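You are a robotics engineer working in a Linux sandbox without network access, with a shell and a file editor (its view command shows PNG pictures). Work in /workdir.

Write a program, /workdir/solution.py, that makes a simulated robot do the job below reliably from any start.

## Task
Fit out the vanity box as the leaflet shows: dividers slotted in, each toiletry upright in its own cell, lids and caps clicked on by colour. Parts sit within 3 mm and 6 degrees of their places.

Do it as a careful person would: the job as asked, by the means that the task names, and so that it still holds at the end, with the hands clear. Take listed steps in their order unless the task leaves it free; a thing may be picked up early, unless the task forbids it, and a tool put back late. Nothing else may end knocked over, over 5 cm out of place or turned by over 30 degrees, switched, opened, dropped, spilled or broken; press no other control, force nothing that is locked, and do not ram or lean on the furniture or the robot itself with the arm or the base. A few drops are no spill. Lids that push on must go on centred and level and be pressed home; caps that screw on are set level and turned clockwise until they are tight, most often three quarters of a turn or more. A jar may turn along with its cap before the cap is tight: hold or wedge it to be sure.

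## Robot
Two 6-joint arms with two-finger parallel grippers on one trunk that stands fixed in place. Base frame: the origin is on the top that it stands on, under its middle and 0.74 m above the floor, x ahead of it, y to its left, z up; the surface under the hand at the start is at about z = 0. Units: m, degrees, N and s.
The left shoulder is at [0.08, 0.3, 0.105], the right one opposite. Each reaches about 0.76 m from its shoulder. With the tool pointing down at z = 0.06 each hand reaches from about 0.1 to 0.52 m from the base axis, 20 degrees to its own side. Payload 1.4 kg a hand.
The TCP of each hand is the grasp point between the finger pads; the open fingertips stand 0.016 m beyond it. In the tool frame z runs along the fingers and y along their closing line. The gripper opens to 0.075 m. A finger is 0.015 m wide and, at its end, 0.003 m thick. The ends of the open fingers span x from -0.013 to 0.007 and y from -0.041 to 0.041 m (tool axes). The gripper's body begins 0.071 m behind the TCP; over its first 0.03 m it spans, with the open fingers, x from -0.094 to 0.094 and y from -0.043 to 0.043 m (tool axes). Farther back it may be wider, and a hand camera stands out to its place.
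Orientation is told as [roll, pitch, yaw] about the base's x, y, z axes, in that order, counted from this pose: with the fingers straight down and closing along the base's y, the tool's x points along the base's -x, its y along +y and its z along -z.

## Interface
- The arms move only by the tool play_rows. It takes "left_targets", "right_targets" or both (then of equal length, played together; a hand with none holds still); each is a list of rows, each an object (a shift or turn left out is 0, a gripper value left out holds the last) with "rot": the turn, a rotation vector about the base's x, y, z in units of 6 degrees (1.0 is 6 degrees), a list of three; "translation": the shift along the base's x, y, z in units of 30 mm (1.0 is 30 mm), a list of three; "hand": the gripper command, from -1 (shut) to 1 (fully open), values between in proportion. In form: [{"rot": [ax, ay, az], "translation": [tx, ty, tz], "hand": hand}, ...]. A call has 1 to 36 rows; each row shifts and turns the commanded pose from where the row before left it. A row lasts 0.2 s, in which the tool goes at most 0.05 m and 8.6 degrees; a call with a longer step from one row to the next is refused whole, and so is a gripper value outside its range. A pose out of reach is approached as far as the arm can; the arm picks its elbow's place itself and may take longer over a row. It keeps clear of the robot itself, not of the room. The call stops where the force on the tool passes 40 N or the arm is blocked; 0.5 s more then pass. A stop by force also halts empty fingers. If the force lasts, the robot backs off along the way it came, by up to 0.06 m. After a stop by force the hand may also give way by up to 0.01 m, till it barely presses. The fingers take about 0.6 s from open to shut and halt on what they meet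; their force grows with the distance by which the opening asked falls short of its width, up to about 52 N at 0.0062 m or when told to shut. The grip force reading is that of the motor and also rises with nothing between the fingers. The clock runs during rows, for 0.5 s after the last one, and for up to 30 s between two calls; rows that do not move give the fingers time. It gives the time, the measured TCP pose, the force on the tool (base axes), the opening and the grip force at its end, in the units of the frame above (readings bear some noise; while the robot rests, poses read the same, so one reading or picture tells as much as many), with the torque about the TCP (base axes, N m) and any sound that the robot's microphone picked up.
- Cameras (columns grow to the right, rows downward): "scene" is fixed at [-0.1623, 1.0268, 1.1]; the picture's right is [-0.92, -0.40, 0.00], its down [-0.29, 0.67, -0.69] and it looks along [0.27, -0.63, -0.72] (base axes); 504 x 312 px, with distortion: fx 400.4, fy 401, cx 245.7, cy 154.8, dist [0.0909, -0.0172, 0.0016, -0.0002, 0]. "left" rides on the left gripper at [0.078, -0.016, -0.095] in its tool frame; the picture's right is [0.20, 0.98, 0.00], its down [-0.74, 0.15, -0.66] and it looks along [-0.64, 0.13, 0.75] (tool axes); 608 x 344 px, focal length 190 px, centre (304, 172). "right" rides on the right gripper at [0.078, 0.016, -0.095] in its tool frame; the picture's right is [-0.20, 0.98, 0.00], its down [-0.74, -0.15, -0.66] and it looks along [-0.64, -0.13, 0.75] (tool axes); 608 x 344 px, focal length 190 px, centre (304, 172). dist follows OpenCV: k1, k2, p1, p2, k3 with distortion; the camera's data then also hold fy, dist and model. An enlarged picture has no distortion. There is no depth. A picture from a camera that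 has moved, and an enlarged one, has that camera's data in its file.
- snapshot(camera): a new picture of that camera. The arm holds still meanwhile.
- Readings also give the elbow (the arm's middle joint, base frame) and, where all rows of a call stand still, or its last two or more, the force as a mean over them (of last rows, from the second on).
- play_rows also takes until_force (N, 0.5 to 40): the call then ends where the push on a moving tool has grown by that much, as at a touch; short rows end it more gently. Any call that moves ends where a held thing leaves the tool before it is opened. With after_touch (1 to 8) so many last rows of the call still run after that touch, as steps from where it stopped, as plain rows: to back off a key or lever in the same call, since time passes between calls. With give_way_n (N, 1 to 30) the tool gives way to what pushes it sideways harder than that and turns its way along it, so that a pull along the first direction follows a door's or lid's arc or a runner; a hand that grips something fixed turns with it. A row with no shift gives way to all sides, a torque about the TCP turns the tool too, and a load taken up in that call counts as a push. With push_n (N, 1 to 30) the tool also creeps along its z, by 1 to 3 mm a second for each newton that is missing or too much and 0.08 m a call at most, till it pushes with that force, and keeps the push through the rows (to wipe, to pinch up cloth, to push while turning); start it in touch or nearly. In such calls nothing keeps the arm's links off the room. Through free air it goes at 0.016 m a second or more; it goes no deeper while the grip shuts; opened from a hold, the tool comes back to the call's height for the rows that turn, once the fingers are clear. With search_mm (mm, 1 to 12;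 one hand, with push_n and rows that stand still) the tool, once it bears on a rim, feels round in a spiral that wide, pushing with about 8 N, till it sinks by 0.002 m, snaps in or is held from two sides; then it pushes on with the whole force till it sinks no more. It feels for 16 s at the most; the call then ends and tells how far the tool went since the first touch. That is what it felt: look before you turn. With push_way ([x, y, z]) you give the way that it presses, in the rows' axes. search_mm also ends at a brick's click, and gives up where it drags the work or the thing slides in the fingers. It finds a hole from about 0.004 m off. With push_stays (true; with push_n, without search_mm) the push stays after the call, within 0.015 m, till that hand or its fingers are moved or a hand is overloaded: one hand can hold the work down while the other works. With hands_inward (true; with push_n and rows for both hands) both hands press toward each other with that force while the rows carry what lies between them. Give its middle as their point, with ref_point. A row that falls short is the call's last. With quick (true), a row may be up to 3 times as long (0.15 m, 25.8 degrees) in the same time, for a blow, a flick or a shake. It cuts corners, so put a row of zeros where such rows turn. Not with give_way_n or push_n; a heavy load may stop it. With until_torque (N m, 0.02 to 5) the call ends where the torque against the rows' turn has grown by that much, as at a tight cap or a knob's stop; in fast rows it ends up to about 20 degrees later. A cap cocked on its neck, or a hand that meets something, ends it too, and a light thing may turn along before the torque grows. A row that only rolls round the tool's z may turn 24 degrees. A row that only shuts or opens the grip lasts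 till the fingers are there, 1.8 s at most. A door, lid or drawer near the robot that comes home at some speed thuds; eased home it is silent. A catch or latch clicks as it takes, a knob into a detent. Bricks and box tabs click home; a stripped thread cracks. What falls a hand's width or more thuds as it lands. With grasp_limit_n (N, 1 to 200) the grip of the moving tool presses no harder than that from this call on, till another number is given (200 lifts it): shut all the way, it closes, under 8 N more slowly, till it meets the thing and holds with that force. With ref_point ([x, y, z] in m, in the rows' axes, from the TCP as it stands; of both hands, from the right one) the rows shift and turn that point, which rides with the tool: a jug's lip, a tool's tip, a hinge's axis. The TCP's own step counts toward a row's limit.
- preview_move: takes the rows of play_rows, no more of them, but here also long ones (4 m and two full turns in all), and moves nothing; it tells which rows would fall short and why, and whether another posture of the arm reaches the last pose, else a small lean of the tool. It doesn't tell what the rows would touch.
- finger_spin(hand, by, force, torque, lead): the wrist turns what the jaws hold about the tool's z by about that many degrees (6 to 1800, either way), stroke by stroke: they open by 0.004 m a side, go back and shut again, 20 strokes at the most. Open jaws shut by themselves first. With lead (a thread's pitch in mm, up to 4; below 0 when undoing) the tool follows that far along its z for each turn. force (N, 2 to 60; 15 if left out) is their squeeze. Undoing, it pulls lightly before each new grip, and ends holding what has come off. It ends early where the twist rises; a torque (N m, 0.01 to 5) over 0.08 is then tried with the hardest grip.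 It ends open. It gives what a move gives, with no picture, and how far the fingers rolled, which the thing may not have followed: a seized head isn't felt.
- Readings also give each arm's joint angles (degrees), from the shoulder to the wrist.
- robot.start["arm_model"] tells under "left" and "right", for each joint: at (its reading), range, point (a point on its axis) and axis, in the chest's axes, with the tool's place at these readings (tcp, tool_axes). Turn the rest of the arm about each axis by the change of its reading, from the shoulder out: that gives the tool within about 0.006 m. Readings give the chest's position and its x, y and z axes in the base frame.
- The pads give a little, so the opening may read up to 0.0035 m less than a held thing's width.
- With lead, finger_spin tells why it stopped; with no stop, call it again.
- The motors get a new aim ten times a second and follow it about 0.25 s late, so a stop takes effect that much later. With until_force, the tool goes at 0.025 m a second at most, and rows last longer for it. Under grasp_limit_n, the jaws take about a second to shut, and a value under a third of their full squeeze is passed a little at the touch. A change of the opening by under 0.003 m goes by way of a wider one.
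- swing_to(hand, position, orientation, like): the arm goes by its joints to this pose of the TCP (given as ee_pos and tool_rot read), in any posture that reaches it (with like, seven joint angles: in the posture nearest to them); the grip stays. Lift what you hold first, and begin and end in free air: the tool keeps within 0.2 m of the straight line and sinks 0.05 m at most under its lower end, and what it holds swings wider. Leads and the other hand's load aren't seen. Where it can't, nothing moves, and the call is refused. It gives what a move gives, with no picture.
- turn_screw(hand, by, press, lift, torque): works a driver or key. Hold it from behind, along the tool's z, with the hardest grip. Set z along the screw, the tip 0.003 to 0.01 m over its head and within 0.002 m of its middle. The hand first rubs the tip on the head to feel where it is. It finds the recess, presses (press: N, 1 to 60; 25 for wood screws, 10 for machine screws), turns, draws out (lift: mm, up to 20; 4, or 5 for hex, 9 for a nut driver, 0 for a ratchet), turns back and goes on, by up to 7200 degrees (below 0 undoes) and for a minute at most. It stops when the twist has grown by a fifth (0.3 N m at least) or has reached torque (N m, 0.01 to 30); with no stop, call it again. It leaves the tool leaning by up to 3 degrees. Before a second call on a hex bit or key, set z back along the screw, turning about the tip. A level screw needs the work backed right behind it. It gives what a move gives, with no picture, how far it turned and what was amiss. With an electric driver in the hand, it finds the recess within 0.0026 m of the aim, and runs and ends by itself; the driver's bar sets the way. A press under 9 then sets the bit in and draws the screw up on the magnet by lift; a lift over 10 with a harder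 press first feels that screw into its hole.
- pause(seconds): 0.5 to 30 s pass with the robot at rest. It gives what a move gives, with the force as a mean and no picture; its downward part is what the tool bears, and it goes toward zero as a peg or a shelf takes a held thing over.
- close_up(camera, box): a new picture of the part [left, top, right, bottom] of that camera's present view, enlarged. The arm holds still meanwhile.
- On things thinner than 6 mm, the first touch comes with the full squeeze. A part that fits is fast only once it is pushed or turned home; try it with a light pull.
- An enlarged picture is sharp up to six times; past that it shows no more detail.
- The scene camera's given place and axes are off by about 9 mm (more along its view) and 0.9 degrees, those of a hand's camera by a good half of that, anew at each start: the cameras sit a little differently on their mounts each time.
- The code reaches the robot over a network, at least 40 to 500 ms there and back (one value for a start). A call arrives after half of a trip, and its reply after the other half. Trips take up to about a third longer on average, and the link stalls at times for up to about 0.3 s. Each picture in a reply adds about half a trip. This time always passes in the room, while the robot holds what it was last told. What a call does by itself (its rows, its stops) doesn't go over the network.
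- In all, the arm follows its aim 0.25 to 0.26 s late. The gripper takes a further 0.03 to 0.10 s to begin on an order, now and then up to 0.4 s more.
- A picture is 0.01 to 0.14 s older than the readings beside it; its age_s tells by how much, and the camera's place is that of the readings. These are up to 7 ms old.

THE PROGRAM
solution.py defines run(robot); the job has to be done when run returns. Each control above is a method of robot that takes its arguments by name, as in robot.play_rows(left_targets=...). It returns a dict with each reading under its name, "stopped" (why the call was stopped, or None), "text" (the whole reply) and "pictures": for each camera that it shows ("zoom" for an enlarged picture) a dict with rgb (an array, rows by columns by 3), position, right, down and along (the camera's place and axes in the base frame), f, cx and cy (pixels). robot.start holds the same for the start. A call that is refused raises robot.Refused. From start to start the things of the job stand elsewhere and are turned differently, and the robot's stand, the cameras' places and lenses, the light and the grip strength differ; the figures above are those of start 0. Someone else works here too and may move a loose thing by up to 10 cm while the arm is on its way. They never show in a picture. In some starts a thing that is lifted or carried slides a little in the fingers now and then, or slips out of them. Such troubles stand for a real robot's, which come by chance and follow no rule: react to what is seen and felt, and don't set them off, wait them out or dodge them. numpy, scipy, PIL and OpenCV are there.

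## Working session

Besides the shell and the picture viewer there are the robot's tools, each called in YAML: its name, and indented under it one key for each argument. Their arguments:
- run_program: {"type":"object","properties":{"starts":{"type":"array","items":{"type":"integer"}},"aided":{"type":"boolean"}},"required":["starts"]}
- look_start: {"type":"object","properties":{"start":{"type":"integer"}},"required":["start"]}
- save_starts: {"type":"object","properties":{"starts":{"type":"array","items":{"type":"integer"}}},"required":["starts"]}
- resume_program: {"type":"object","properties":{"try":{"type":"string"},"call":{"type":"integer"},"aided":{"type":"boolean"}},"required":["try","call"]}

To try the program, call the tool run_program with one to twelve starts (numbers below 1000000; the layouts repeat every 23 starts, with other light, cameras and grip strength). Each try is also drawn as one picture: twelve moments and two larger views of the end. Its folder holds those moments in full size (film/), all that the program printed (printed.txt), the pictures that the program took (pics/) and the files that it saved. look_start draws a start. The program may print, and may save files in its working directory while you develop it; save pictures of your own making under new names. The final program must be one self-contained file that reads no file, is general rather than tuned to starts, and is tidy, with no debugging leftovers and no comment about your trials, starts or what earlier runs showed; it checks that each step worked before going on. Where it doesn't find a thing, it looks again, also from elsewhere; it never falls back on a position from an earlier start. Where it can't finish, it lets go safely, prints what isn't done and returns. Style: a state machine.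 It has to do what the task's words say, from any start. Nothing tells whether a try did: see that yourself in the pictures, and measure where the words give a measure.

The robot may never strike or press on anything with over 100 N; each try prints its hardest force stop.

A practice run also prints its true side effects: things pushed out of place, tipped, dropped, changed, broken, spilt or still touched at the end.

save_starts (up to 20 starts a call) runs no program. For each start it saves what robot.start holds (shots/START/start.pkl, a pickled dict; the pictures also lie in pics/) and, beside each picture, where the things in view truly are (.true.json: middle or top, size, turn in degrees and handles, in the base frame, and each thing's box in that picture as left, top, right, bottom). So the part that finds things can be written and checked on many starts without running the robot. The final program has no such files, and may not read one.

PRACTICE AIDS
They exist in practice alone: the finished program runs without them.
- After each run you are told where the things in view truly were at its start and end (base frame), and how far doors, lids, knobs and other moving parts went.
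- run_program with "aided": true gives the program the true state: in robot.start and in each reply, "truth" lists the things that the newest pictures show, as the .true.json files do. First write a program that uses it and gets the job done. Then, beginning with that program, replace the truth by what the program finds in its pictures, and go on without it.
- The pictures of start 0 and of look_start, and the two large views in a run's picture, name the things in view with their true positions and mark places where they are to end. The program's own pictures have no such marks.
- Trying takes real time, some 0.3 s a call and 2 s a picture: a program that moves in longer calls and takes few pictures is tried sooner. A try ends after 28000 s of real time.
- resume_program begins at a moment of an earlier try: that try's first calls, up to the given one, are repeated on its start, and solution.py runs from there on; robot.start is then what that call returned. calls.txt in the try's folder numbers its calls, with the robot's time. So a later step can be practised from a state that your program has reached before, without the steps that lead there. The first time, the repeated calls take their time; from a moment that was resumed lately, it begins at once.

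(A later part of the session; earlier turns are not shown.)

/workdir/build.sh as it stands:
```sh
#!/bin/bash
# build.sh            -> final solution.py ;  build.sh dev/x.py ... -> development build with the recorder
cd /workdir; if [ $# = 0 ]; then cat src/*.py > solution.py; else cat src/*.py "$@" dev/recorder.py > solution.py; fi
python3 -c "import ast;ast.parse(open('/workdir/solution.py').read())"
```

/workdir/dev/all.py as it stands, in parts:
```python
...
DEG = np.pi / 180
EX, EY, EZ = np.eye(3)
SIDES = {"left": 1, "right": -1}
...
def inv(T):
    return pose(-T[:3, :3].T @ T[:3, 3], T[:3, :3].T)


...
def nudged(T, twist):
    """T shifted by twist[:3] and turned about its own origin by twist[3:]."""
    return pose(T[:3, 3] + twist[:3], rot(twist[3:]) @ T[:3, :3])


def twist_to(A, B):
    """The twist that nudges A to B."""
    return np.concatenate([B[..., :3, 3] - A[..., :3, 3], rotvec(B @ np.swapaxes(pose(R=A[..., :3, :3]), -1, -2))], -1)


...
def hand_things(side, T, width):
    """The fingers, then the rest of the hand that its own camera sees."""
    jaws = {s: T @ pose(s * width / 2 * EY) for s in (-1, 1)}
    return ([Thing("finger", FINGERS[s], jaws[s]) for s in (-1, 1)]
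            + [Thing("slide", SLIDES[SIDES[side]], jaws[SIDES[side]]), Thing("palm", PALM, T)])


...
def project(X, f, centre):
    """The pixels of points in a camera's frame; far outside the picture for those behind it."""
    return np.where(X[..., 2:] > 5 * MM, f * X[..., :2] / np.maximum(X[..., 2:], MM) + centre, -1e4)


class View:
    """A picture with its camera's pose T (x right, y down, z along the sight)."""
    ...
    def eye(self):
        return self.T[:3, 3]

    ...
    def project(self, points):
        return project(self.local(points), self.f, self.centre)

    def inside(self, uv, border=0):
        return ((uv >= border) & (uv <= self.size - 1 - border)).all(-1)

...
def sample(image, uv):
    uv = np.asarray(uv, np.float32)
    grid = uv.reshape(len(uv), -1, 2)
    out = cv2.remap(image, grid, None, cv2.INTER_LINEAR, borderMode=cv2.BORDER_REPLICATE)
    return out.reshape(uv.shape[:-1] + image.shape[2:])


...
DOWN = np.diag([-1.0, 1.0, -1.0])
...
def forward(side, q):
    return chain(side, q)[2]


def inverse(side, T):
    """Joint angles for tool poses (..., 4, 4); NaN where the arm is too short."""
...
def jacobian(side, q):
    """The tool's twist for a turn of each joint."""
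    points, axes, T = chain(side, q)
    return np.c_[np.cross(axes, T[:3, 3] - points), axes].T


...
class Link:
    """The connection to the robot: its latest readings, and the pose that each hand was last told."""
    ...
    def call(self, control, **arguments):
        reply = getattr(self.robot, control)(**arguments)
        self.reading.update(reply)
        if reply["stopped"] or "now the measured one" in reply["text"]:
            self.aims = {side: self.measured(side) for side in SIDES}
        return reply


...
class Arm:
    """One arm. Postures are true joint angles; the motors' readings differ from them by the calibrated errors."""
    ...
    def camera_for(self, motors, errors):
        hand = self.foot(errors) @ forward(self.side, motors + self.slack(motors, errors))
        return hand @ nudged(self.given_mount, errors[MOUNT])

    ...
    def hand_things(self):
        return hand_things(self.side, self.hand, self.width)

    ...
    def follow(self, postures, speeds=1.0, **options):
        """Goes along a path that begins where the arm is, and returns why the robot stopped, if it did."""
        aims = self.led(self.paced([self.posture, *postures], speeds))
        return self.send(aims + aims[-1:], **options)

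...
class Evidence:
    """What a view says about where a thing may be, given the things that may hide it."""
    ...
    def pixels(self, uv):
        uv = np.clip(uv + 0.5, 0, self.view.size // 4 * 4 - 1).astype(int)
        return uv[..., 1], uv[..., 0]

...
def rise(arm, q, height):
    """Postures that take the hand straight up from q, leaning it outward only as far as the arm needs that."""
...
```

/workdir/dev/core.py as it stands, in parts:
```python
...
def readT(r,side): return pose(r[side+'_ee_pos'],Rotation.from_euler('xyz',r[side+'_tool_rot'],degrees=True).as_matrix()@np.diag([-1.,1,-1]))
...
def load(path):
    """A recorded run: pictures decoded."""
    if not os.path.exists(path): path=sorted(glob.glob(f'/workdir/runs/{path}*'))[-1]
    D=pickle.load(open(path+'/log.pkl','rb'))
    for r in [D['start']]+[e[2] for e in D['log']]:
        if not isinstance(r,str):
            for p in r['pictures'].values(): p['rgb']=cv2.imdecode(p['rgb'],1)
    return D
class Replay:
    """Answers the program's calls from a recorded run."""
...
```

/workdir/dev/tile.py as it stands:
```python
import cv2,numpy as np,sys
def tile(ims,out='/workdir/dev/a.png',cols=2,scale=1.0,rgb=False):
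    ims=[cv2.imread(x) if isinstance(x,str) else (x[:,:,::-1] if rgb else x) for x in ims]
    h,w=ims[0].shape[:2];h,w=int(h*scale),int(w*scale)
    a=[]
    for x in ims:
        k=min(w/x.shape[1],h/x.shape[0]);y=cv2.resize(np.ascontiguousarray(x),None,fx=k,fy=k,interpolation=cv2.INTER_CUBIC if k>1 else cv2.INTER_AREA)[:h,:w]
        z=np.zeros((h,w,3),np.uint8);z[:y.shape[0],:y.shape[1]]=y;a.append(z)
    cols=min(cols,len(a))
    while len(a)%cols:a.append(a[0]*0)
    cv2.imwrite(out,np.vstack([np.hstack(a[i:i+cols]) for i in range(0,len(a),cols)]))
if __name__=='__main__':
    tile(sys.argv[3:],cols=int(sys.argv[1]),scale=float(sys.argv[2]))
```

run_program:
  starts: [0,14]

```text
start 0: the program ran to its end; ended at 185 s after 117 calls; force stops 0; side effects: none; picture: runs/012_start0/film.png
truly, at the start (base frame, m): vanity box middle [0.29, 0.154, 0.023], turned -177.0 degrees; long divider middle [0.163, 0.485, 0.025], turned -90.0 degrees; short divider middle [0.263, 0.485, 0.025], turned -90.0 degrees; long divider middle [0.213, 0.485, 0.025], turned -90.0 degrees; short divider middle [0.313, 0.485, 0.025], turned -90.0 degrees; rose water bottle middle [0.239, 0.615, 0.05], turned 179.0 degrees; hair oil bottle middle [0.298, 0.321, 0.047], turned 95.0 degrees; talc tin middle [0.593, 0.497, 0.051], turned -33.0 degrees; cotton bud tub middle [0.304, -0.298, 0.022], turned 176.0 degrees; sandal soap carton middle [0.491, -0.2, 0.033], turned -85.0 degrees; henna carton middle [0.477, -0.073, 0.038], turned 84.0 degrees; cold cream pot middle [0.371, -0.276, 0.028], turned 2.0 degrees; balm pot middle [0.037, -0.165, 0.028], turned 104.0 degrees; face clay pot middle [0.35, -0.152, 0.036], turned -175.0 degrees; rose water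 cap middle [0.26, -0.269, 0.012], turned 180.0 degrees; hair oil cap middle [0.255, -0.094, 0.018], turned 39.0 degrees
truly, at the end (base frame, m): vanity box middle [0.29, 0.154, 0.023], turned -177.0 degrees; long divider middle [0.163, 0.485, 0.025], turned -90.0 degrees; short divider middle [0.263, 0.485, 0.025], turned -90.0 degrees; long divider middle [0.213, 0.485, 0.025], turned -90.0 degrees; short divider middle [0.313, 0.485, 0.025], turned -90.0 degrees; rose water bottle middle [0.239, 0.615, 0.05], turned 179.0 degrees; hair oil bottle middle [0.298, 0.321, 0.047], turned 95.0 degrees; talc tin middle [0.593, 0.497, 0.051], turned -33.0 degrees; cotton bud tub middle [0.304, -0.298, 0.022], turned 176.0 degrees; sandal soap carton middle [0.491, -0.2, 0.033], turned -85.0 degrees; henna carton middle [0.477, -0.073, 0.038], turned 84.0 degrees; cold cream pot middle [0.371, -0.276, 0.028], turned 2.0 degrees; balm pot middle [0.037, -0.165, 0.028], turned 104.0 degrees; face clay pot middle [0.35, -0.152, 0.036], turned -175.0 degrees; rose water cap middle [0.26, -0.269, 0.012], turned 180.0 degrees; hair oil cap middle [0.255, -0.094, 0.018], turned 39.0 degrees
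left 0 [0.88, 0.51] 0.82 pred 4.7 2.64
left 1 [0.82] 0.79 pred 9.3 0.42
left 2 [0.95] 0.85 pred 11.2 1.48
left 3 [0.89] 0.82 pred 3.7 0.79
left 4 [0.94] 0.84 pred 2.9 0.55
left 5 [0.82] 0.91 pred 1.7 0.28
left 6 [0.84] 0.83 pred 1.4 0.27
servo [1.65, 1.07, 1.38, 0.43, 1.08, 1.08, 1.08]
servo [2.41, 0.79, 0.93, 0.57, 0.49, 0.49, 0.54]
servo [1.37, 1.46, 1.7, 1.92, 1.07, 1.07, 1.01]
servo [0.64, 0.99, 0.72, 0.67, 0.47, 0.39, 0.47]
servo [0.85, 1.0, 1.23, 0.43, 1.24, 1.01, 1.01]
servo [0.72, 0.39, 0.72, 0.46, 2.03, 2.04, 2.04]
right 0 [0.92] 0.91 pred 16.1 1.49
right 1 [0.88] 0.7 pred 3.5 0.74
right 2 [0.9] 0.79 pred 3.6 0.51
right 3 [0.89] 0.72 pred 2.1 0.22
right 4 [0.86] 0.68 pred 1.0 0.5
right 5 [0.88] 0.7 pred 1.3 0.19
right 6 [0.91] 0.79 pred 0.9 0.21
0.15 -0.29184870716935996 no place to look from
[0.28966363 0.15815129] -176.64610111266506
calls 117 pics 42 real 238 cpu 14

start 14: the program ran to its end; ended at 218 s after 118 calls; force stops 0; side effects: none; picture: runs/012_start14/film.png
truly, at the start (base frame, m): vanity box middle [0.347, -0.164, 0.023], turned 175.0 degrees; long divider middle [0.201, 0.147, 0.025], turned -91.0 degrees; short divider middle [0.301, 0.145, 0.025], turned -91.0 degrees; long divider middle [0.251, 0.146, 0.025], turned -91.0 degrees; short divider middle [0.351, 0.144, 0.025], turned -91.0 degrees; rose water bottle middle [0.644, 0.18, 0.042], turned -97.0 degrees; hair oil bottle middle [0.326, -0.022, 0.047], turned 89.0 degrees; talc tin middle [0.161, -0.096, 0.051], turned -105.0 degrees; cotton bud tub middle [0.461, -0.345, 0.048], turned 32.0 degrees; sandal soap carton middle [0.488, -0.585, 0.041], turned 24.0 degrees; henna carton middle [0.558, -0.385, 0.038], turned -60.0 degrees; cold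 cream pot middle [0.412, -0.62, 0.032], turned 87.0 degrees; balm pot middle [0.148, -0.268, 0.028], turned 105.0 degrees; face clay pot middle [0.225, -0.538, 0.036], turned -129.0 degrees; rose water cap middle [0.366, -0.694, 0.01], turned 166.0 degrees; hair oil cap middle [0.335, -0.483, 0.018], turned 95.0 degrees
truly, at the end (base frame, m): vanity box middle [0.347, -0.164, 0.023], turned 175.0 degrees; long divider middle [0.201, 0.147, 0.025], turned -91.0 degrees; short divider middle [0.301, 0.145, 0.025], turned -91.0 degrees; long divider middle [0.251, 0.146, 0.025], turned -91.0 degrees; short divider middle [0.351, 0.144, 0.025], turned -91.0 degrees; rose water bottle middle [0.644, 0.18, 0.042], turned -97.0 degrees; hair oil bottle middle [0.326, -0.022, 0.047], turned 89.0 degrees; talc tin middle [0.161, -0.096, 0.051], turned -105.0 degrees; cotton bud tub middle [0.461, -0.345, 0.048], turned 32.0 degrees; sandal soap carton middle [0.488, -0.585, 0.041], turned 24.0 degrees; henna carton middle [0.558, -0.385, 0.038], turned -60.0 degrees; cold cream pot middle [0.412, -0.62, 0.032], turned 87.0 degrees; balm pot middle [0.148, -0.268, 0.028], turned 105.0 degrees; face clay pot middle [0.225, -0.538, 0.036], turned -129.0 degrees; rose water cap middle [0.366, -0.694, 0.01], turned 166.0 degrees; hair oil cap middle [0.335, -0.483, 0.018], turned 95.0 degrees
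left 0 [0.9, 0.59] 0.63 pred 53.9 11.21
left 1 [0.93] 0.7 pred 36.6 6.11
left 2 [0.77] 0.85 pred 6.8 0.45
left 3 [0.92] 0.84 pred 1.3 0.36
left 4 [0.88] 0.89 pred 1.5 0.64
left 5 [0.87] 0.72 pred 1.3 0.46
left 6 [0.81] 0.74 pred 2.5 0.6
0.15 0.2842405428304542 no place to look from
servo [2.84, 0.99, 0.91, 1.07, 0.67, 0.69, 0.69]
servo [3.31, 2.67, 2.17, 1.28, 1.03, 1.05, 1.03]
servo [1.67, 1.35, 1.07, 1.25, 1.48, 1.38, 0.89]
servo [1.9, 1.38, 0.68, 0.91, 1.4, 2.38, 2.38]
servo [2.57, 2.15, 3.14, 1.51, 1.39, 1.08, 1.04]
servo [0.54, 0.83, 0.69, 1.04, 0.97, 1.0, 1.0]
right 0 [0.92] 0.88 pred 14.8 2.58
right 1 [0.85] 0.89 pred 4.9 0.45
right 2 [0.86] 0.87 pred 5.3 0.66
right 3 [0.81] 0.77 pred 2.9 0.47
right 4 [0.88] 0.86 pred 1.6 0.32
right 5 [0.93] 0.82 pred 0.7 0.19
right 6 [0.9] 0.83 pred 1.5 0.28
[ 0.34800159 -0.17127323] -5.972557042784459
calls 118 pics 42 real 270 cpu 15
```

```bash
cd /workdir/dev; cat > c14.py <<'E'
from core import *
D=load('012_start0');N=[n for n in D['notes'] if n['tag']=='servo']
for i,n in enumerate(N[:20]):
    if i%5==0: print()
    print(((n['motors']-n['goal'])/DEG).round(2),(n['lead']/DEG).round(2))
for k in ('play_rows','snapshot','close_up'):
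    print(k,np.mean([e[3] for e in D['log'] if e[0]==k]))
X=[(len(e[1].get('left_targets',e[1].get('right_targets'))),e[3]) for e in D['log'] if e[0]=='play_rows'];print(np.polyfit(*np.array(X).T,1))
print(D['log'][20][2]['text'][:600]);print(D['log'][21][2]['text'][:300])
print([(n['lead']/DEG).round(1) for n in D['notes'] if n['tag'] in('cal',)])
E
python3 c14.py
```

```text
[-0.04 -0.53  0.35 -0.15 -0.05 -0.26] [-0.16  0.05 -0.93  0.68  0.07 -0.39]
[-0.09 -0.11 -0.01  0.11 -0.11  0.7 ] [ 0.07  0.72 -0.91  0.57  0.34 -0.36]
[ 0.32  0.28 -0.13 -0.31 -0.03  0.42] [-0.12  0.45 -0.59  0.13  0.45 -0.82]
[-0.09 -0.13  0.03 -0.03 -0.09 -0.38] [-0.18 -0.43  0.24  0.54  0.55 -0.44]
[ 0.13  0.04  0.08  0.21  0.05 -0.1 ] [-0.03  0.29 -0.04  0.33  0.5   0.48]

[-0.28  0.81 -0.17  0.49  0.04 -1.16] [ 0.01 -0.23 -0.15 -0.8  -0.45  0.77]
[-0.06  0.14  0.04  0.15 -0.01 -0.64] [ 0.32 -0.76  0.41 -0.95 -0.45  1.4 ]
[-0.03 -0.13 -0.07  0.22 -0.01 -0.05] [ 0.35 -0.63  0.18 -1.18 -0.37  1.45]
[ 0.03  0.2  -0.03  0.02 -0.02  0.25] [ 0.32  0.08  0.41 -1.2  -0.25  1.2 ]
[ 0.02  0.01 -0.05 -0.26 -0.01 -0.42] [ 0.16 -0.54  0.5  -0.94 -0.11  0.16]

[-0.03  0.44  0.12  0.05 -0.1   0.15] [ 0.04  0.18 -0.7   0.21  0.34  0.19]
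[-0.09  0.2  -0.35 -0.   -0.02 -0.42] [ 0.2  -0.81 -0.35 -0.08  0.44  0.16]
[ 0.03 -0.47  0.05  0.03 -0.02 -0.16] [ 0.22 -0.34  0.5  -0.1   0.46  0.55]
[ 0.1   0.54  0.04 -0.03  0.05 -0.21] [-0.02  0.07  0.05 -0.19  0.41  0.76]
[-0.11  0.26  0.08  0.04 -0.03  0.19] [-0.07 -0.88 -0.22 -0.07  0.08  0.57]

[ 0.2   0.03 -0.02 -0.25  0.08  0.23] [-0.47  0.51  0.2   0.77 -0.37 -0.63]
[-0.32  0.07 -0.04  0.39 -0.06 -0.34] [-0.15  0.17  0.31  0.38 -0.37 -0.29]
[ 0.07 -0.09  0.05 -0.39 -0.03  0.51] [ 0.19 -0.15  0.36 -0.12  0.02 -0.13]
[ 0.06 -0.02  0.08  0.11 -0.1   0.05] [-0.1   0.32 -0.08  0.41  0.24 -0.45]
[-0.07  0.07 -0.01 -0.02 -0.02 -0.01] [-0.1   0.32 -0.35 -0.2   0.4  -0.43]
play_rows 2.447422448902914
snapshot 1.1212333937486012
close_up 0.8010854985978868
[0.213 0.706]
taken
t: 67.6
left_ee_pos: [0.2191, 0.5561, 0.2603]
left_tool_rot: [-34.9, -7.7, 171.4]
left_ft_force: [-1.0, -2.7, -3.3]
left_wrist_torque: [-0.04, -0.03, -0.11]
left_width: 0.075
left_grip_force: 0.1
left_joint angles: [-54.1, -17.4, 0.0, 95.5, 72.5, 111.1, 109.3]
left_elbow: [0.025, 0.252, 0.357]
right
[array([ 0.3,  0.6, -0.5, -0.4,  0.3,  0.4]), array([-0.2, -0.4,  0.4,  0.5, -0.6, -0.6]), array([-0.1,  0.2,  0.4, -0.4, -0.3, -0.1]), array([ 0.6, -0.5, -0.4, -0.7,  1. ,  0.6]), array([ 0.7, -0.3,  0.9, -0.4,  0.7,  0.4]), array([-0.1,  0.1, -0.4,  0.2, -0.4,  0.6]), array([-0.2, -0.3,  0.2, -0.3, -0.7,  0.5]), array([-0.1,  0.6, -0.3, -1.1, -0.9,  0.3]), array([ 0.2,  0.6, -0.2,  0.1,  0.4, -0.5]), array([-0. ,  0.7, -0.2,  0. , -0.3,  0.4]), array([-0.1,  0.1, -0.3, -0. , -0.8,  0.9]), array([ 0.3, -1. ,  0.3, -0.4,  0.7, -0.1]), array([-0. , -0.9,  0.4, -0.4, -0.5, -0.4]), array([ 0.3, -0.7,  0.5, -0.4,  0.6, -0.2])]
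```

```bash
cd /workdir/dev; cat > c14.py <<'E'
from core import *
D=load('012_start0');N=[n for n in D['notes'] if n['tag']=='fine'];i0=N[0]['call']-1
N=[n for n in D['notes'] if n['tag']=='servo']
aim=forward('left',N[0]['motors']+N[0]['lead']);q0=None
for i in range(i0,i0+32):
    n,k,r,_=D['log'][i]
    if n=='play_rows' and i>i0:
        for row in k['left_targets']: aim=nudged(aim,np.r_[np.array(row['translation'])*.03,np.array(row['rot'])*6*DEG])
    q=inverse('left',readT(r,'left'));c=inverse('left',aim);q0=q if q0 is None else q0
    tau=jacobian('left',q).T@np.r_[r['left_ft_force'],r['left_wrist_torque']]
    print(n[:4],'c',((c-q0)/DEG).round(2),'q',((q-q0)/DEG).round(2),'tau',(-tau).round(2))
print(q0/DEG)
E
python3 c14.py
```

```text
play c [-0.16  0.05 -0.93  0.68  0.07 -0.39] q [0. 0. 0. 0. 0. 0.] tau [ 0.48 -0.3   0.    0.26 -0.17  0.04]Traceback (most recent call last):
  File "/workdir/dev/c14.py", line 9, in <module>
    q=inverse('left',readT(r,'left'));c=inverse('left',aim);q0=q if q0 is None else q0
                     ~~~~~^^^^^^^^^^
  File "/workdir/dev/core.py", line 9, in readT
    def readT(r,side): return pose(r[side+'_ee_pos'],Rotation.from_euler('xyz',r[side+'_tool_rot'],degrees=True).as_matrix()@np.diag([-1.,1,-1]))
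                                   ~^^^^^^^^^^^^^^^^
KeyError: 'left_ee_pos'
```

```bash
cd /workdir/dev; sed -i "s/^    n,k,r,_=D\['log'\]\[i\]/    n,k,r,_=D['log'][i]\n    if n!='play_rows': continue/;s/i0+32/i0+41/" c14.py; python3 c14.py
```

```text
play c [-0.16  0.05 -0.93  0.68  0.07 -0.39] q [0. 0. 0. 0. 0. 0.] tau [ 0.48 -0.3   0.    0.26 -0.17  0.04]
play c [ 0.02  1.14 -1.28  0.83  0.28  0.6 ] q [-0.05  0.42 -0.36  0.26 -0.06  0.96] tau [-0.73  0.28 -0.26 -0.19  0.13  0.06]
play c [ 0.24  1.25 -1.07 -0.03  0.48 -0.14] q [ 0.36  0.8  -0.48 -0.16  0.02  0.68] tau [-0.85  0.19 -1.1  -0.43 -0.29  0.17]
play c [-0.23 -0.03 -0.08  0.66  0.51 -0.56] q [-0.06  0.4  -0.32  0.12 -0.04 -0.12] tau [ 0.81 -0.25  1.01  0.42  0.37 -0.21]
play c [ 0.14  0.86 -0.31  0.69  0.6   0.64] q [ 0.17  0.57 -0.27  0.36  0.1   0.16] tau [-0.39  0.22 -0.13 -0.03  0.04  0.12]
play c [ 0.14  0.86 -0.31  0.69  0.6   0.64] q [ 0.19  0.58 -0.26  0.3   0.1   0.2 ] tau [-0.27  0.23 -0.1  -0.05  0.03  0.13]
play c [ 0.14  0.86 -0.31  0.69  0.6   0.64] q [ 0.19  0.58 -0.26  0.3   0.1   0.2 ] tau [-0.34  0.09 -0.1  -0.02  0.04  0.07]
play c [-0.46  1.37 -0.64 -0.15 -0.63 -0.69] q [-0.47  1.59 -0.49  0.65 -0.17 -1.46] tau [-1.    0.16 -0.86 -0.3  -0.29  0.12]
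play c [ 0.07  0.17  0.12 -0.64 -0.67  0.47] q [-0.25  0.93 -0.29  0.31 -0.22 -0.94] tau [ 0.56 -0.08  0.4   0.23 -0.05  0.03]
play c [ 0.13  0.03 -0.21 -0.8  -0.6   1.1 ] q [-0.22  0.66 -0.39  0.38 -0.22 -0.35] tau [ 1.06 -0.23  0.78  0.31  0.02 -0.12]
play c [ 0.16  1.07  0.06 -1.02 -0.48  1.15] q [-0.16  0.99 -0.35  0.18 -0.23 -0.05] tau [-0.06  0.26 -0.09 -0.25 -0.01  0.05]
play c [-0.01  0.26  0.13 -1.04 -0.33 -0.56] q [-0.17  0.8  -0.38 -0.1  -0.22 -0.72] tau [ 0.87 -0.31  0.44  0.24  0.03 -0.12]
play c [-0.01  0.26  0.13 -1.04 -0.33 -0.56] q [-0.17  0.8  -0.38 -0.1  -0.22 -0.72] tau [ 0.68 -0.24  0.24  0.17 -0.11 -0.05]
play c [-0.01  0.26  0.13 -1.04 -0.33 -0.56] q [-0.17  0.8  -0.35 -0.12 -0.22 -0.72] tau [ 0.71 -0.12  0.42  0.2   0.05 -0.04]
play c [-0.2   2.18 -1.64  0.31  0.12 -0.24] q [-0.24  1.99 -0.94  0.1  -0.23 -0.43] tau [-1.16  0.14 -1.34 -0.36 -0.48  0.29]
play c [-0.1   0.95 -1.76 -0.04  0.29 -0.85] q [-0.3   1.76 -1.41  0.04 -0.15 -1.  ] tau [ 0.38 -0.52 -0.1   0.26 -0.2  -0.1 ]
play c [ 0.04  0.75 -0.51 -0.01  0.32 -0.18] q [-0.18  1.09 -1.01  0.08 -0.15 -0.74] tau [ 0.61  0.22  1.2   0.36  0.47 -0.05]
play c [-0.12  2.17 -0.97 -0.17  0.34 -0.03] q [-0.11  2.1  -1.02  0.02 -0.07 -0.79] tau [-0.79  0.19 -1.07 -0.42 -0.36  0.22]
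play c [-0.39  0.94 -1.2   0.02 -0.08  0.18] q [-0.32  1.82 -0.98  0.09 -0.15 -0.39] tau [ 0.2  -0.13 -0.06  0.17 -0.23  0.09]
play c [-0.39  0.94 -1.2   0.02 -0.08  0.18] q [-0.32  1.82 -0.98  0.09 -0.15 -0.39] tau [ 0.22 -0.32 -0.3   0.15 -0.36  0.08]
play c [-0.39  0.94 -1.2   0.02 -0.08  0.18] q [-0.32  1.82 -1.01  0.11 -0.15 -0.39] tau [ 0.28 -0.25 -0.12  0.21 -0.32  0.08]
play c [-0.93  2.64 -0.76  1.09 -0.56 -1.55] q [-0.46  2.14 -0.96  0.32 -0.18 -0.92] tau [-0.4   0.26  0.06 -0.12  0.17  0.03]
play c [-1.13  2.35 -0.67  1.34 -0.69 -1.78] q [-0.98  2.18 -0.98  0.96 -0.32 -1.49] tau [-0.83  0.26 -0.24 -0.13  0.07  0.07]
play c [-0.4   1.88 -0.53  0.06 -0.28 -0.78] q [-0.59  2.02 -0.89  0.18 -0.3  -0.64] tau [ 1.03 -0.26  0.63  0.38  0.01 -0.04]
play c [-0.7   2.41 -0.93  1.08 -0.13 -1.55] q [-0.6   2.09 -0.86  0.68 -0.37 -1.1 ] tau [-0.32  0.06 -0.27 -0.1  -0.07  0.07]
play c [-0.84  2.5  -1.3   0.35  0.11 -1.6 ] q [-0.73  2.18 -0.95  0.55 -0.29 -1.17] tau [-0.2  -0.08 -0.33 -0.11 -0.12 -0.01]
play c [-0.84  2.5  -1.3   0.35  0.11 -1.6 ] q [-0.71  2.15 -0.93  0.51 -0.29 -1.12] tau [-0.2   0.   -0.26 -0.11 -0.02 -0.01]
play c [-0.84  2.5  -1.3   0.35  0.11 -1.6 ] q [-0.73  2.18 -0.95  0.55 -0.29 -1.17] tau [-0.4   0.13 -0.39 -0.28 -0.    0.  ]
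play c [-0.04  3.46 -1.86  1.21  0.23 -1.98] q [-0.26  2.95 -1.1   0.72 -0.22 -1.3 ] tau [-0.5  -0.01 -0.9  -0.23 -0.34  0.14]
[-38.853 -18.261 120.931  77.655  27.721  41.483]
```

```bash
cd /workdir; cat > dev/x7.py <<'E'

def run(robot):
    link = Link(robot); arms = [Arm(link, s) for s in SIDES]; q0 = np.array([0, -5, 100, 65, 90, 20]) * DEG
    for arm in arms:
        T = forward(arm.side, rise(arm, arm.posture, 0.02)[-1])
        link.call("swing_to", hand=arm.side, position=T[:3, 3].tolist(), orientation=Rotation.from_matrix(T[:3, :3] @ DOWN).as_euler("xyz", degrees=True).tolist())
        link.aims[arm.side] = T
        arm.follow([q0])
    def go(tag, C):
        k = {}
        for side in SIDES:
            rows = []
            for c in C[side]:
                T = forward(side, q0 + np.array(c) * DEG); d = twist_to(link.aims[side], T); link.aims[side] = T
                rows.append({"translation": (d[:3] / 0.03).tolist(), "rot": (d[3:] / (6 * DEG)).tolist()})
            k[side + "_targets"] = rows
        r = link.call("play_rows", **k)
        NOTES.append((tag, {s: np.array(C[s][-1]) for s in SIDES}, {a.side: (a.motors - q0) / DEG for a in arms}, {s: np.delete(r[s + "_joint angles"], 2) - q0 / DEG for s in SIDES}))
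    E = np.eye(6)
    for a, b in ((0, 1), (2, 5)):
        for x in [0] + (list(np.arange(1, 9) * 0.25) + list(np.arange(7, -1, -1) * 0.25)) * 2:
            go("stair", {"left": [E[a] * x], "right": [E[b] * x]})
    for k in range(6):
        go("tiny", {s: [np.ones(6) * 0.002 * (k + 1)] for s in SIDES})
    for n in (1, 5):
        at = 0
        for x in (1.5, 0) * 4:
            go(f"jump{n}", {"left": [E[0] * (at + (x - at) * (i + 1) / n) for i in range(n)], "right": [(E[1] - E[2]) * (at + (x - at) * (i + 1) / n) for i in range(n)]}); at = x
E
./build.sh dev/x7.py
```

```text
(no output)
```

run_program:
  starts: [1]

```text
start 1: the program ran to its end; ended at 81 s after 92 calls; force stops 0; side effects: none; picture: runs/013_start1/film.png
truly, at the start (base frame, m): vanity box middle [0.294, -0.012, 0.023], turned -93.0 degrees; long divider middle [0.163, 0.285, 0.025], turned -90.0 degrees; short divider middle [0.263, 0.285, 0.025], turned -90.0 degrees; long divider middle [0.213, 0.285, 0.025], turned -90.0 degrees; short divider middle [0.313, 0.285, 0.025], turned -90.0 degrees; rose water bottle middle [0.125, 0.492, 0.042], turned 111.0 degrees; hair oil bottle middle [0.356, 0.376, 0.055], turned 111.0 degrees; talc tin middle [0.098, 0.102, 0.051], turned -125.0 degrees; cotton bud tub middle [0.437, -0.11, 0.04], turned 9.0 degrees; sandal soap carton middle [0.476, -0.298, 0.037], turned -101.0 degrees; henna carton middle [0.377, -0.226, 0.046], turned 70.0 degrees; cold cream pot middle [0.076, -0.068, 0.028], turned 92.0 degrees; balm pot middle [0.063, -0.465, 0.028], turned 111.0 degrees; face clay pot middle [0.564, -0.356, 0.028], turned 74.0 degrees; rose water cap middle [0.268, -0.412, 0.018], turned -54.0 degrees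; hair oil cap middle [0.224, -0.251, 0.018], turned -36.0 degrees
truly, at the end (base frame, m): vanity box middle [0.294, -0.012, 0.023], turned -93.0 degrees; long divider middle [0.163, 0.285, 0.025], turned -90.0 degrees; short divider middle [0.263, 0.285, 0.025], turned -90.0 degrees; long divider middle [0.213, 0.285, 0.025], turned -90.0 degrees; short divider middle [0.313, 0.285, 0.025], turned -90.0 degrees; rose water bottle middle [0.125, 0.492, 0.042], turned 111.0 degrees; hair oil bottle middle [0.356, 0.376, 0.055], turned 111.0 degrees; talc tin middle [0.098, 0.102, 0.051], turned -125.0 degrees; cotton bud tub middle [0.437, -0.11, 0.04], turned 9.0 degrees; sandal soap carton middle [0.476, -0.298, 0.037], turned -101.0 degrees; henna carton middle [0.377, -0.226, 0.046], turned 70.0 degrees; cold cream pot middle [0.076, -0.068, 0.028], turned 92.0 degrees; balm pot middle [0.063, -0.465, 0.028], turned 111.0 degrees; face clay pot middle [0.564, -0.356, 0.028], turned 74.0 degrees; rose water cap middle [0.268, -0.412, 0.018], turned -54.0 degrees; hair oil cap middle [0.224, -0.251, 0.018], turned -36.0 degrees
calls 92 pics 0 real 95 cpu 0
```

```bash
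cd /workdir/dev; cat > c14.py <<'E'
from core import *
np.set_printoptions(formatter={'float':lambda x:f'{x:5.2f}'})
N=load('013')['notes']
for i,(t,c,q,j) in enumerate(N):
    if i<26 or 33<=i<50 or i>=66: print(t[:5],f"{np.abs(c['left']).max():.2f}",str(q['left'])[1:-1],'|',str(q['right'])[1:-1])
E
python3 c14.py
```

```text
stair 0.00  0.06 -0.14 -0.57 -0.13 -0.06  0.08 | -0.16 -0.29 -0.50 -0.11 -0.04 -0.23
stair 0.25  0.16 -0.21 -0.44 -0.19 -0.06  0.08 | -0.15 -0.20 -0.33 -0.16 -0.01 -0.19
stair 0.50  0.37 -0.24 -0.38 -0.19  0.04  0.09 | -0.14  0.12 -0.30 -0.10 -0.09 -0.23
stair 0.75  0.63 -0.22 -0.39 -0.19  0.06  0.15 | -0.05  0.34 -0.25 -0.13 -0.06 -0.22
stair 1.00  1.02 -0.24 -0.36 -0.21  0.02  0.04 |  0.02  0.40 -0.25 -0.16  0.06 -0.15
stair 1.25  1.20 -0.21 -0.36 -0.24  0.05  0.12 |  0.07  0.81 -0.31 -0.11 -0.00 -0.15
stair 1.50  1.39 -0.19 -0.39 -0.13 -0.02  0.03 |  0.07  0.95 -0.14 -0.10 -0.04 -0.20
stair 1.75  1.53 -0.18 -0.40 -0.13 -0.01  0.07 |  0.10  1.41 -0.05 -0.11 -0.01 -0.12
stair 2.00  2.02 -0.14 -0.39 -0.18 -0.01  0.06 |  0.14  1.40 -0.03 -0.14  0.00 -0.08
stair 1.75  1.79 -0.21 -0.39 -0.11 -0.02  0.03 |  0.02  1.40 -0.05 -0.11 -0.01 -0.10
stair 1.50  1.75 -0.19 -0.33 -0.07  0.06  0.09 | -0.14  1.40 -0.09 -0.07 -0.03 -0.16
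stair 1.25  1.65 -0.18 -0.32 -0.12 -0.04  0.10 | -0.10  1.43 -0.14 -0.05 -0.05 -0.22
stair 1.00  1.39 -0.22 -0.31 -0.09 -0.06  0.04 | -0.12  1.45 -0.16 -0.05 -0.05 -0.24
stair 0.75  1.23 -0.20 -0.25 -0.14  0.05  0.08 | -0.16  1.34 -0.10 -0.10  0.00 -0.19
stair 0.50  1.06 -0.20 -0.23 -0.16  0.06  0.10 | -0.10  1.33 -0.10 -0.08  0.02 -0.13
stair 0.25  0.76 -0.17 -0.25 -0.16  0.06  0.11 |  0.08  1.25 -0.15 -0.04  0.05 -0.16
stair 0.00  0.66 -0.18 -0.21 -0.19  0.06  0.11 |  0.02  0.73 -0.07 -0.14  0.04 -0.18
stair 0.25  0.70 -0.21 -0.20 -0.18  0.08  0.15 | -0.08  0.72 -0.07 -0.14  0.04 -0.18
stair 0.50  0.61 -0.19  0.09 -0.21 -0.09  0.00 |  0.01  0.72 -0.04 -0.16  0.07 -0.10
stair 0.75  0.83 -0.21  0.06 -0.16 -0.09  0.02 | -0.04  0.72 -0.04 -0.16  0.06 -0.14
stair 1.00  0.87 -0.29  0.13 -0.24 -0.04  0.05 |  0.02  0.80 -0.09 -0.11  0.01 -0.17
stair 1.25  0.95 -0.21  0.10 -0.23 -0.21 -0.05 | -0.00  0.90 -0.10 -0.10 -0.03 -0.18
stair 1.50  1.25 -0.17  0.05 -0.19 -0.04  0.14 | -0.08  0.89 -0.06 -0.12 -0.03 -0.16
stair 1.75  1.49 -0.19  0.09 -0.21 -0.07  0.07 | -0.07  1.47 -0.06 -0.04  0.03 -0.17
stair 2.00  1.85 -0.25  0.19 -0.25 -0.05  0.13 | -0.17  1.43 -0.02 -0.08 -0.10 -0.27
stair 1.75  1.65 -0.24  0.15 -0.25 -0.17  0.04 | -0.20  1.41  0.00 -0.08 -0.08 -0.21
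stair 0.00  0.29 -0.21  0.17 -0.23 -0.01 -0.02 | -0.03  0.75 -0.02 -0.08  0.09 -0.22
stair 0.25  0.11 -0.18  0.13 -0.12  0.00  0.11 | -0.02  0.78 -0.04 -0.07 -0.03  0.08
stair 0.50  0.22 -0.15  0.11 -0.10  0.06  0.03 | -0.02  0.78 -0.04 -0.07 -0.03  0.08
stair 0.75  0.06 -0.13  0.35 -0.08 -0.06  0.00 | -0.07  0.79 -0.07 -0.04  0.02  0.22
stair 1.00  0.19 -0.17  0.47 -0.13  0.05  0.04 |  0.01  0.79 -0.08 -0.05  0.01  0.20
stair 1.25  0.10 -0.18  0.87 -0.11 -0.03 -0.01 |  0.08  0.68 -0.04 -0.04  0.08  0.93
stair 1.50  0.17 -0.16  1.05 -0.09  0.02  0.09 |  0.08  0.69 -0.07 -0.01  0.08  0.93
stair 1.75  0.34 -0.15  1.30 -0.00  0.10  0.09 |  0.08  0.69 -0.07 -0.01  0.08  0.93
stair 2.00  0.15 -0.24  1.51 -0.03  0.04  0.02 |  0.09  0.71 -0.08 -0.00  0.09  1.62
stair 1.75  0.13 -0.18  1.44  0.07 -0.01  0.01 |  0.08  0.71 -0.09 -0.01  0.06  1.52
stair 1.50  0.18 -0.23  1.49 -0.03  0.08  0.14 | -0.07  0.68 -0.04 -0.05 -0.06  1.46
stair 1.25  0.19 -0.22  1.49 -0.03  0.05  0.06 |  0.12  0.64 -0.03 -0.08  0.07  1.45
stair 1.00  0.17 -0.20  1.47 -0.03  0.04  0.04 |  0.12  0.72 -0.12  0.02  0.03  1.46
stair 0.75  0.26 -0.20  1.44 -0.01  0.07  0.12 |  0.10  0.63 -0.08 -0.01  0.06  1.43
stair 0.50  0.09 -0.19  1.04 -0.08 -0.10  0.01 |  0.10  0.63 -0.08 -0.01  0.06  1.43
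stair 0.25  0.25 -0.13  0.95 -0.02  0.02  0.07 | -0.03  0.53  0.04 -0.06  0.01  0.63
stair 0.00  0.26 -0.11  0.49  0.01  0.06  0.03 | -0.08  0.52 -0.02  0.01 -0.01  0.59
tiny 0.00  0.06 -0.10  0.59  0.09 -0.01  0.05 | -0.05  0.39 -0.01 -0.05  0.07  0.58
tiny 0.00  0.06 -0.07  0.54  0.11 -0.01  0.05 |  0.12  0.38  0.02 -0.08  0.06  0.56
tiny 0.01  0.06 -0.07  0.54  0.11 -0.01  0.05 |  0.07  0.37  0.03 -0.08  0.08  0.60
tiny 0.01  0.06 -0.05  0.50  0.13 -0.01  0.05 |  0.07  0.37  0.03 -0.08  0.08  0.60
tiny 0.01  0.00 -0.08  0.54  0.08 -0.12 -0.00 |  0.07  0.37  0.00 -0.05  0.08  0.60
tiny 0.01  0.00 -0.08  0.51  0.11 -0.12 -0.00 |  0.07  0.37  0.00 -0.05  0.08  0.60
jump1 1.50  1.47 -0.01  0.39  0.11  0.10  0.24 | -0.01  1.07 -0.90 -0.07  0.03  0.51
jump1 0.00  0.53 -0.08  0.39  0.14 -0.01  0.21 |  0.05  0.92 -0.67 -0.02  0.11  0.57
jump1 1.50  1.33 -0.02  0.31  0.16 -0.01  0.20 | -0.06  1.22 -1.16 -0.05  0.08  0.54
jump1 0.00  0.27 -0.01  0.35  0.11 -0.03  0.15 | -0.12  0.95 -0.82 -0.04 -0.04  0.31
jump1 1.50  1.24 -0.10  0.40  0.06 -0.04  0.01 |  0.03  1.10 -0.97 -0.00  0.03  0.26
jump1 0.00  0.42 -0.07  0.36  0.10  0.08  0.09 | -0.07  0.71 -0.45 -0.03 -0.00  0.27
jump1 1.50  1.44 -0.04  0.33  0.10  0.09  0.11 |  0.16  1.01 -0.83 -0.04  0.08  0.38
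jump1 0.00  0.42 -0.13  0.42  0.11  0.08  0.09 |  0.11  0.76 -0.50 -0.03  0.03  0.35
jump5 1.50  1.53 -0.06  0.35  0.10  0.12  0.19 | -0.11  0.94 -0.61 -0.01 -0.05  0.25
jump5 0.00  0.35 -0.03  0.33  0.10  0.09  0.11 | -0.17  0.80 -0.59  0.01 -0.04  0.18
jump5 1.50  1.30 -0.03  0.34  0.05 -0.02  0.07 | -0.04  0.94 -0.87 -0.03  0.08  0.27
jump5 0.00  0.25 -0.02  0.27  0.14  0.03 -0.07 | -0.07  0.85 -0.78  0.06 -0.00  0.16
jump5 1.50  1.33 -0.01  0.28  0.12  0.12  0.19 | -0.01  1.18 -0.98  0.03 -0.01  0.23
jump5 0.00  0.43 -0.07  0.34  0.06  0.18 -0.01 | -0.02  0.86 -0.53  0.02  0.04  0.24
jump5 1.50  1.39  0.02  0.19  0.14  0.01  0.15 | -0.14  0.98 -0.72 -0.02 -0.06  0.12
jump5 0.00  0.40  0.05  0.18  0.16  0.04 -0.03 |  0.01  0.79 -0.72  0.07  0.03  0.24
```

```bash
cd /workdir/dev; rm -f a.png
cat > v1.py <<'E'
from core import *
D=load(sys.argv[1]);tags=sys.argv[2].split(',')
tile([list(D['log'][n['call']][2]['pictures'].values())[0]['rgb'] for n in D['notes'] if n['tag'] in tags],cols=int(sys.argv[3]),scale=float(sys.argv[4]),rgb=True)
E
python3 v1.py 012_start14 survey,wall 3 0.8
```

```text
(no output)
```

View /workdir/dev/a.png

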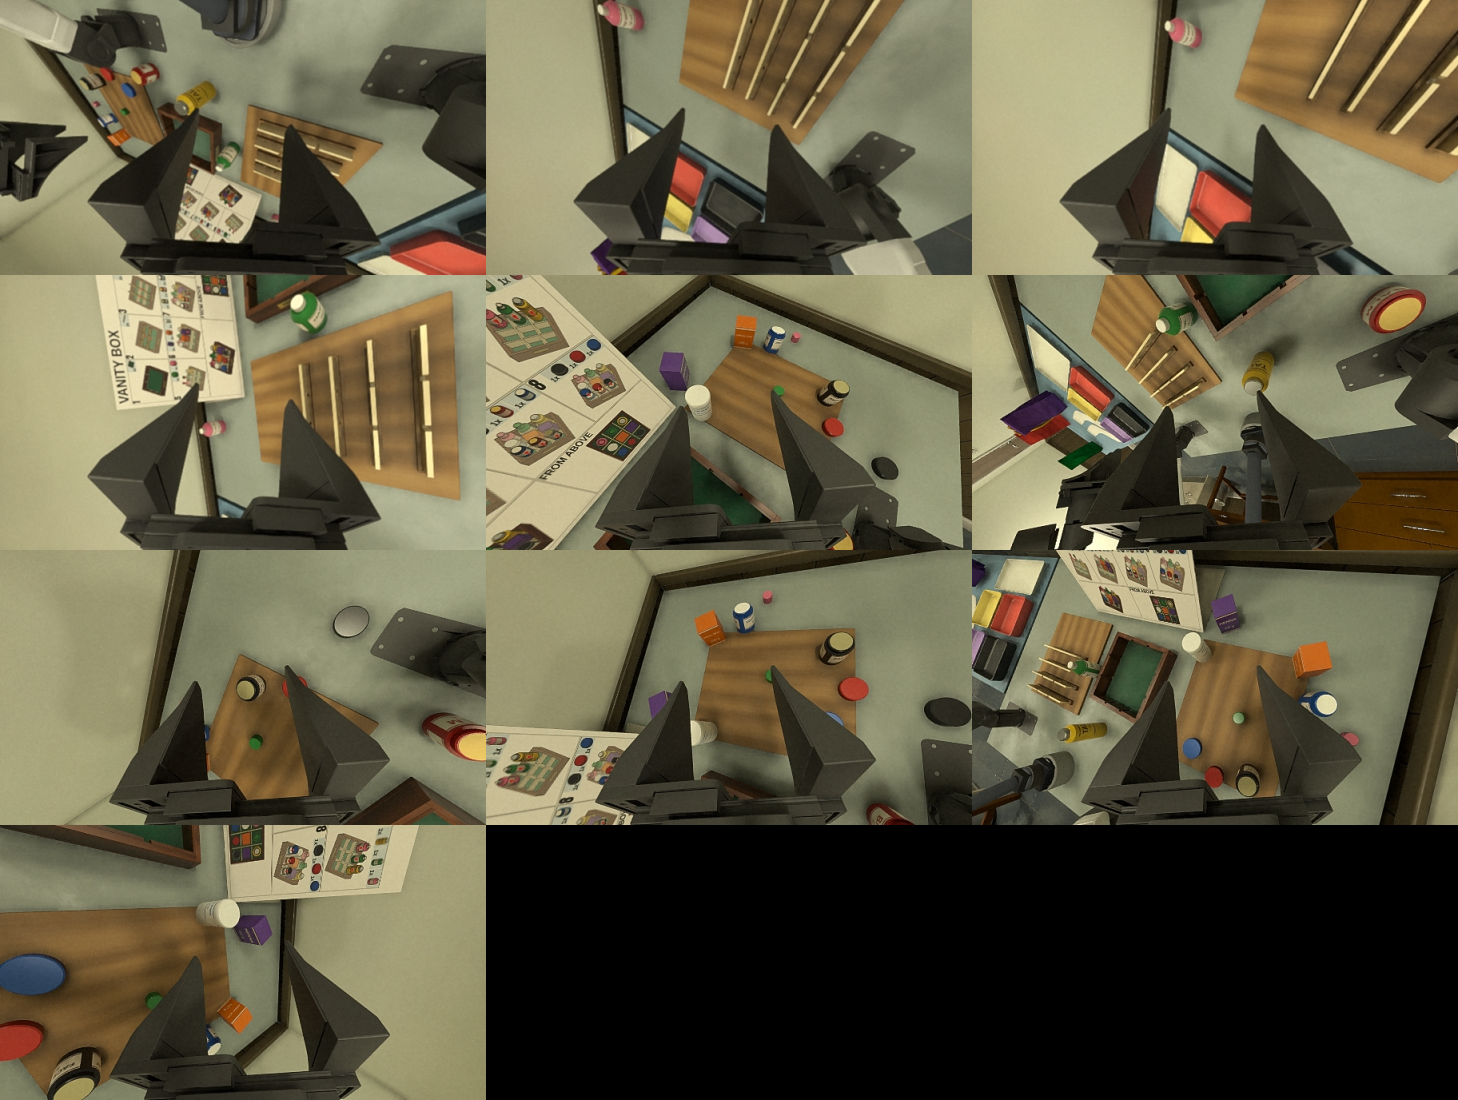

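```bash
cd /workdir/dev; rm -f a.png; cat >> core.py <<'E'
def views_of(D,tags=('cal','survey','wall')):
    link=Link(Replay(D));arms={s:Arm(link,s) for s in SIDES};end=D['notes'][-1];V=[]
    for a,e,w in zip(arms.values(),end['errors'],end['white']): a.errors,a.white=e,w
    for n in D['notes']:
        if n['tag'] in tags:
            a=arms[n['side']];p=list(D['log'][n['call']][2]['pictures'].values())[0]
            v=View(p['rgb'],p['f'],(p['cx']-.5,p['cy']-.5),a.camera_for(n['motors'],a.errors),a.white)
            v.hiders=hand_things(a.side,v.T@inv(a.mount),n.get('width',0.075));v.tag=n['tag'];V.append(v)
    return V,end['box']
def rectify(V,origin,ex,ey,nx,ny):
    P=origin+np.arange(nx)[None,:,None]*ex+np.arange(ny)[:,None,None]*ey;S=[]
    for v in V:
        e=Evidence(v,v.hiders);uv=v.project(P);r,c=e.pixels(uv);ok=v.inside(uv)&(cv2.erode(e.depth,np.ones((3,3)))[r//4,c//4]>8)
        S.append(np.where(ok[...,None],sample(v.rgb,uv)/v.white*140,np.nan))
    import warnings;warnings.simplefilter('ignore')
    return np.uint8(np.clip(np.nan_to_num(np.nanmedian(S,0)),0,255))
E
cat > c15.py <<'E'
from core import *
ims=[]
for r in ('012_start0','012_start14'):
    V,box=views_of(load(r))
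    im=rectify(V,np.array([0.85,0.9,0.004]),-EY*0.002,-EX*0.002,900,520)
    for x in np.arange(-.1,.9,.1):
        for y in np.arange(-.9,.9,.1): cv2.circle(im,(int(round((.9-y)*500)),int(round((.85-x)*500))),1+(abs(x)<.01 or abs(y)<.01),(255,0,255),-1)
    ims.append(im)
tile(ims,cols=2,rgb=True,scale=0.9)
E
python3 c15.py
```

```text
(no output)
```

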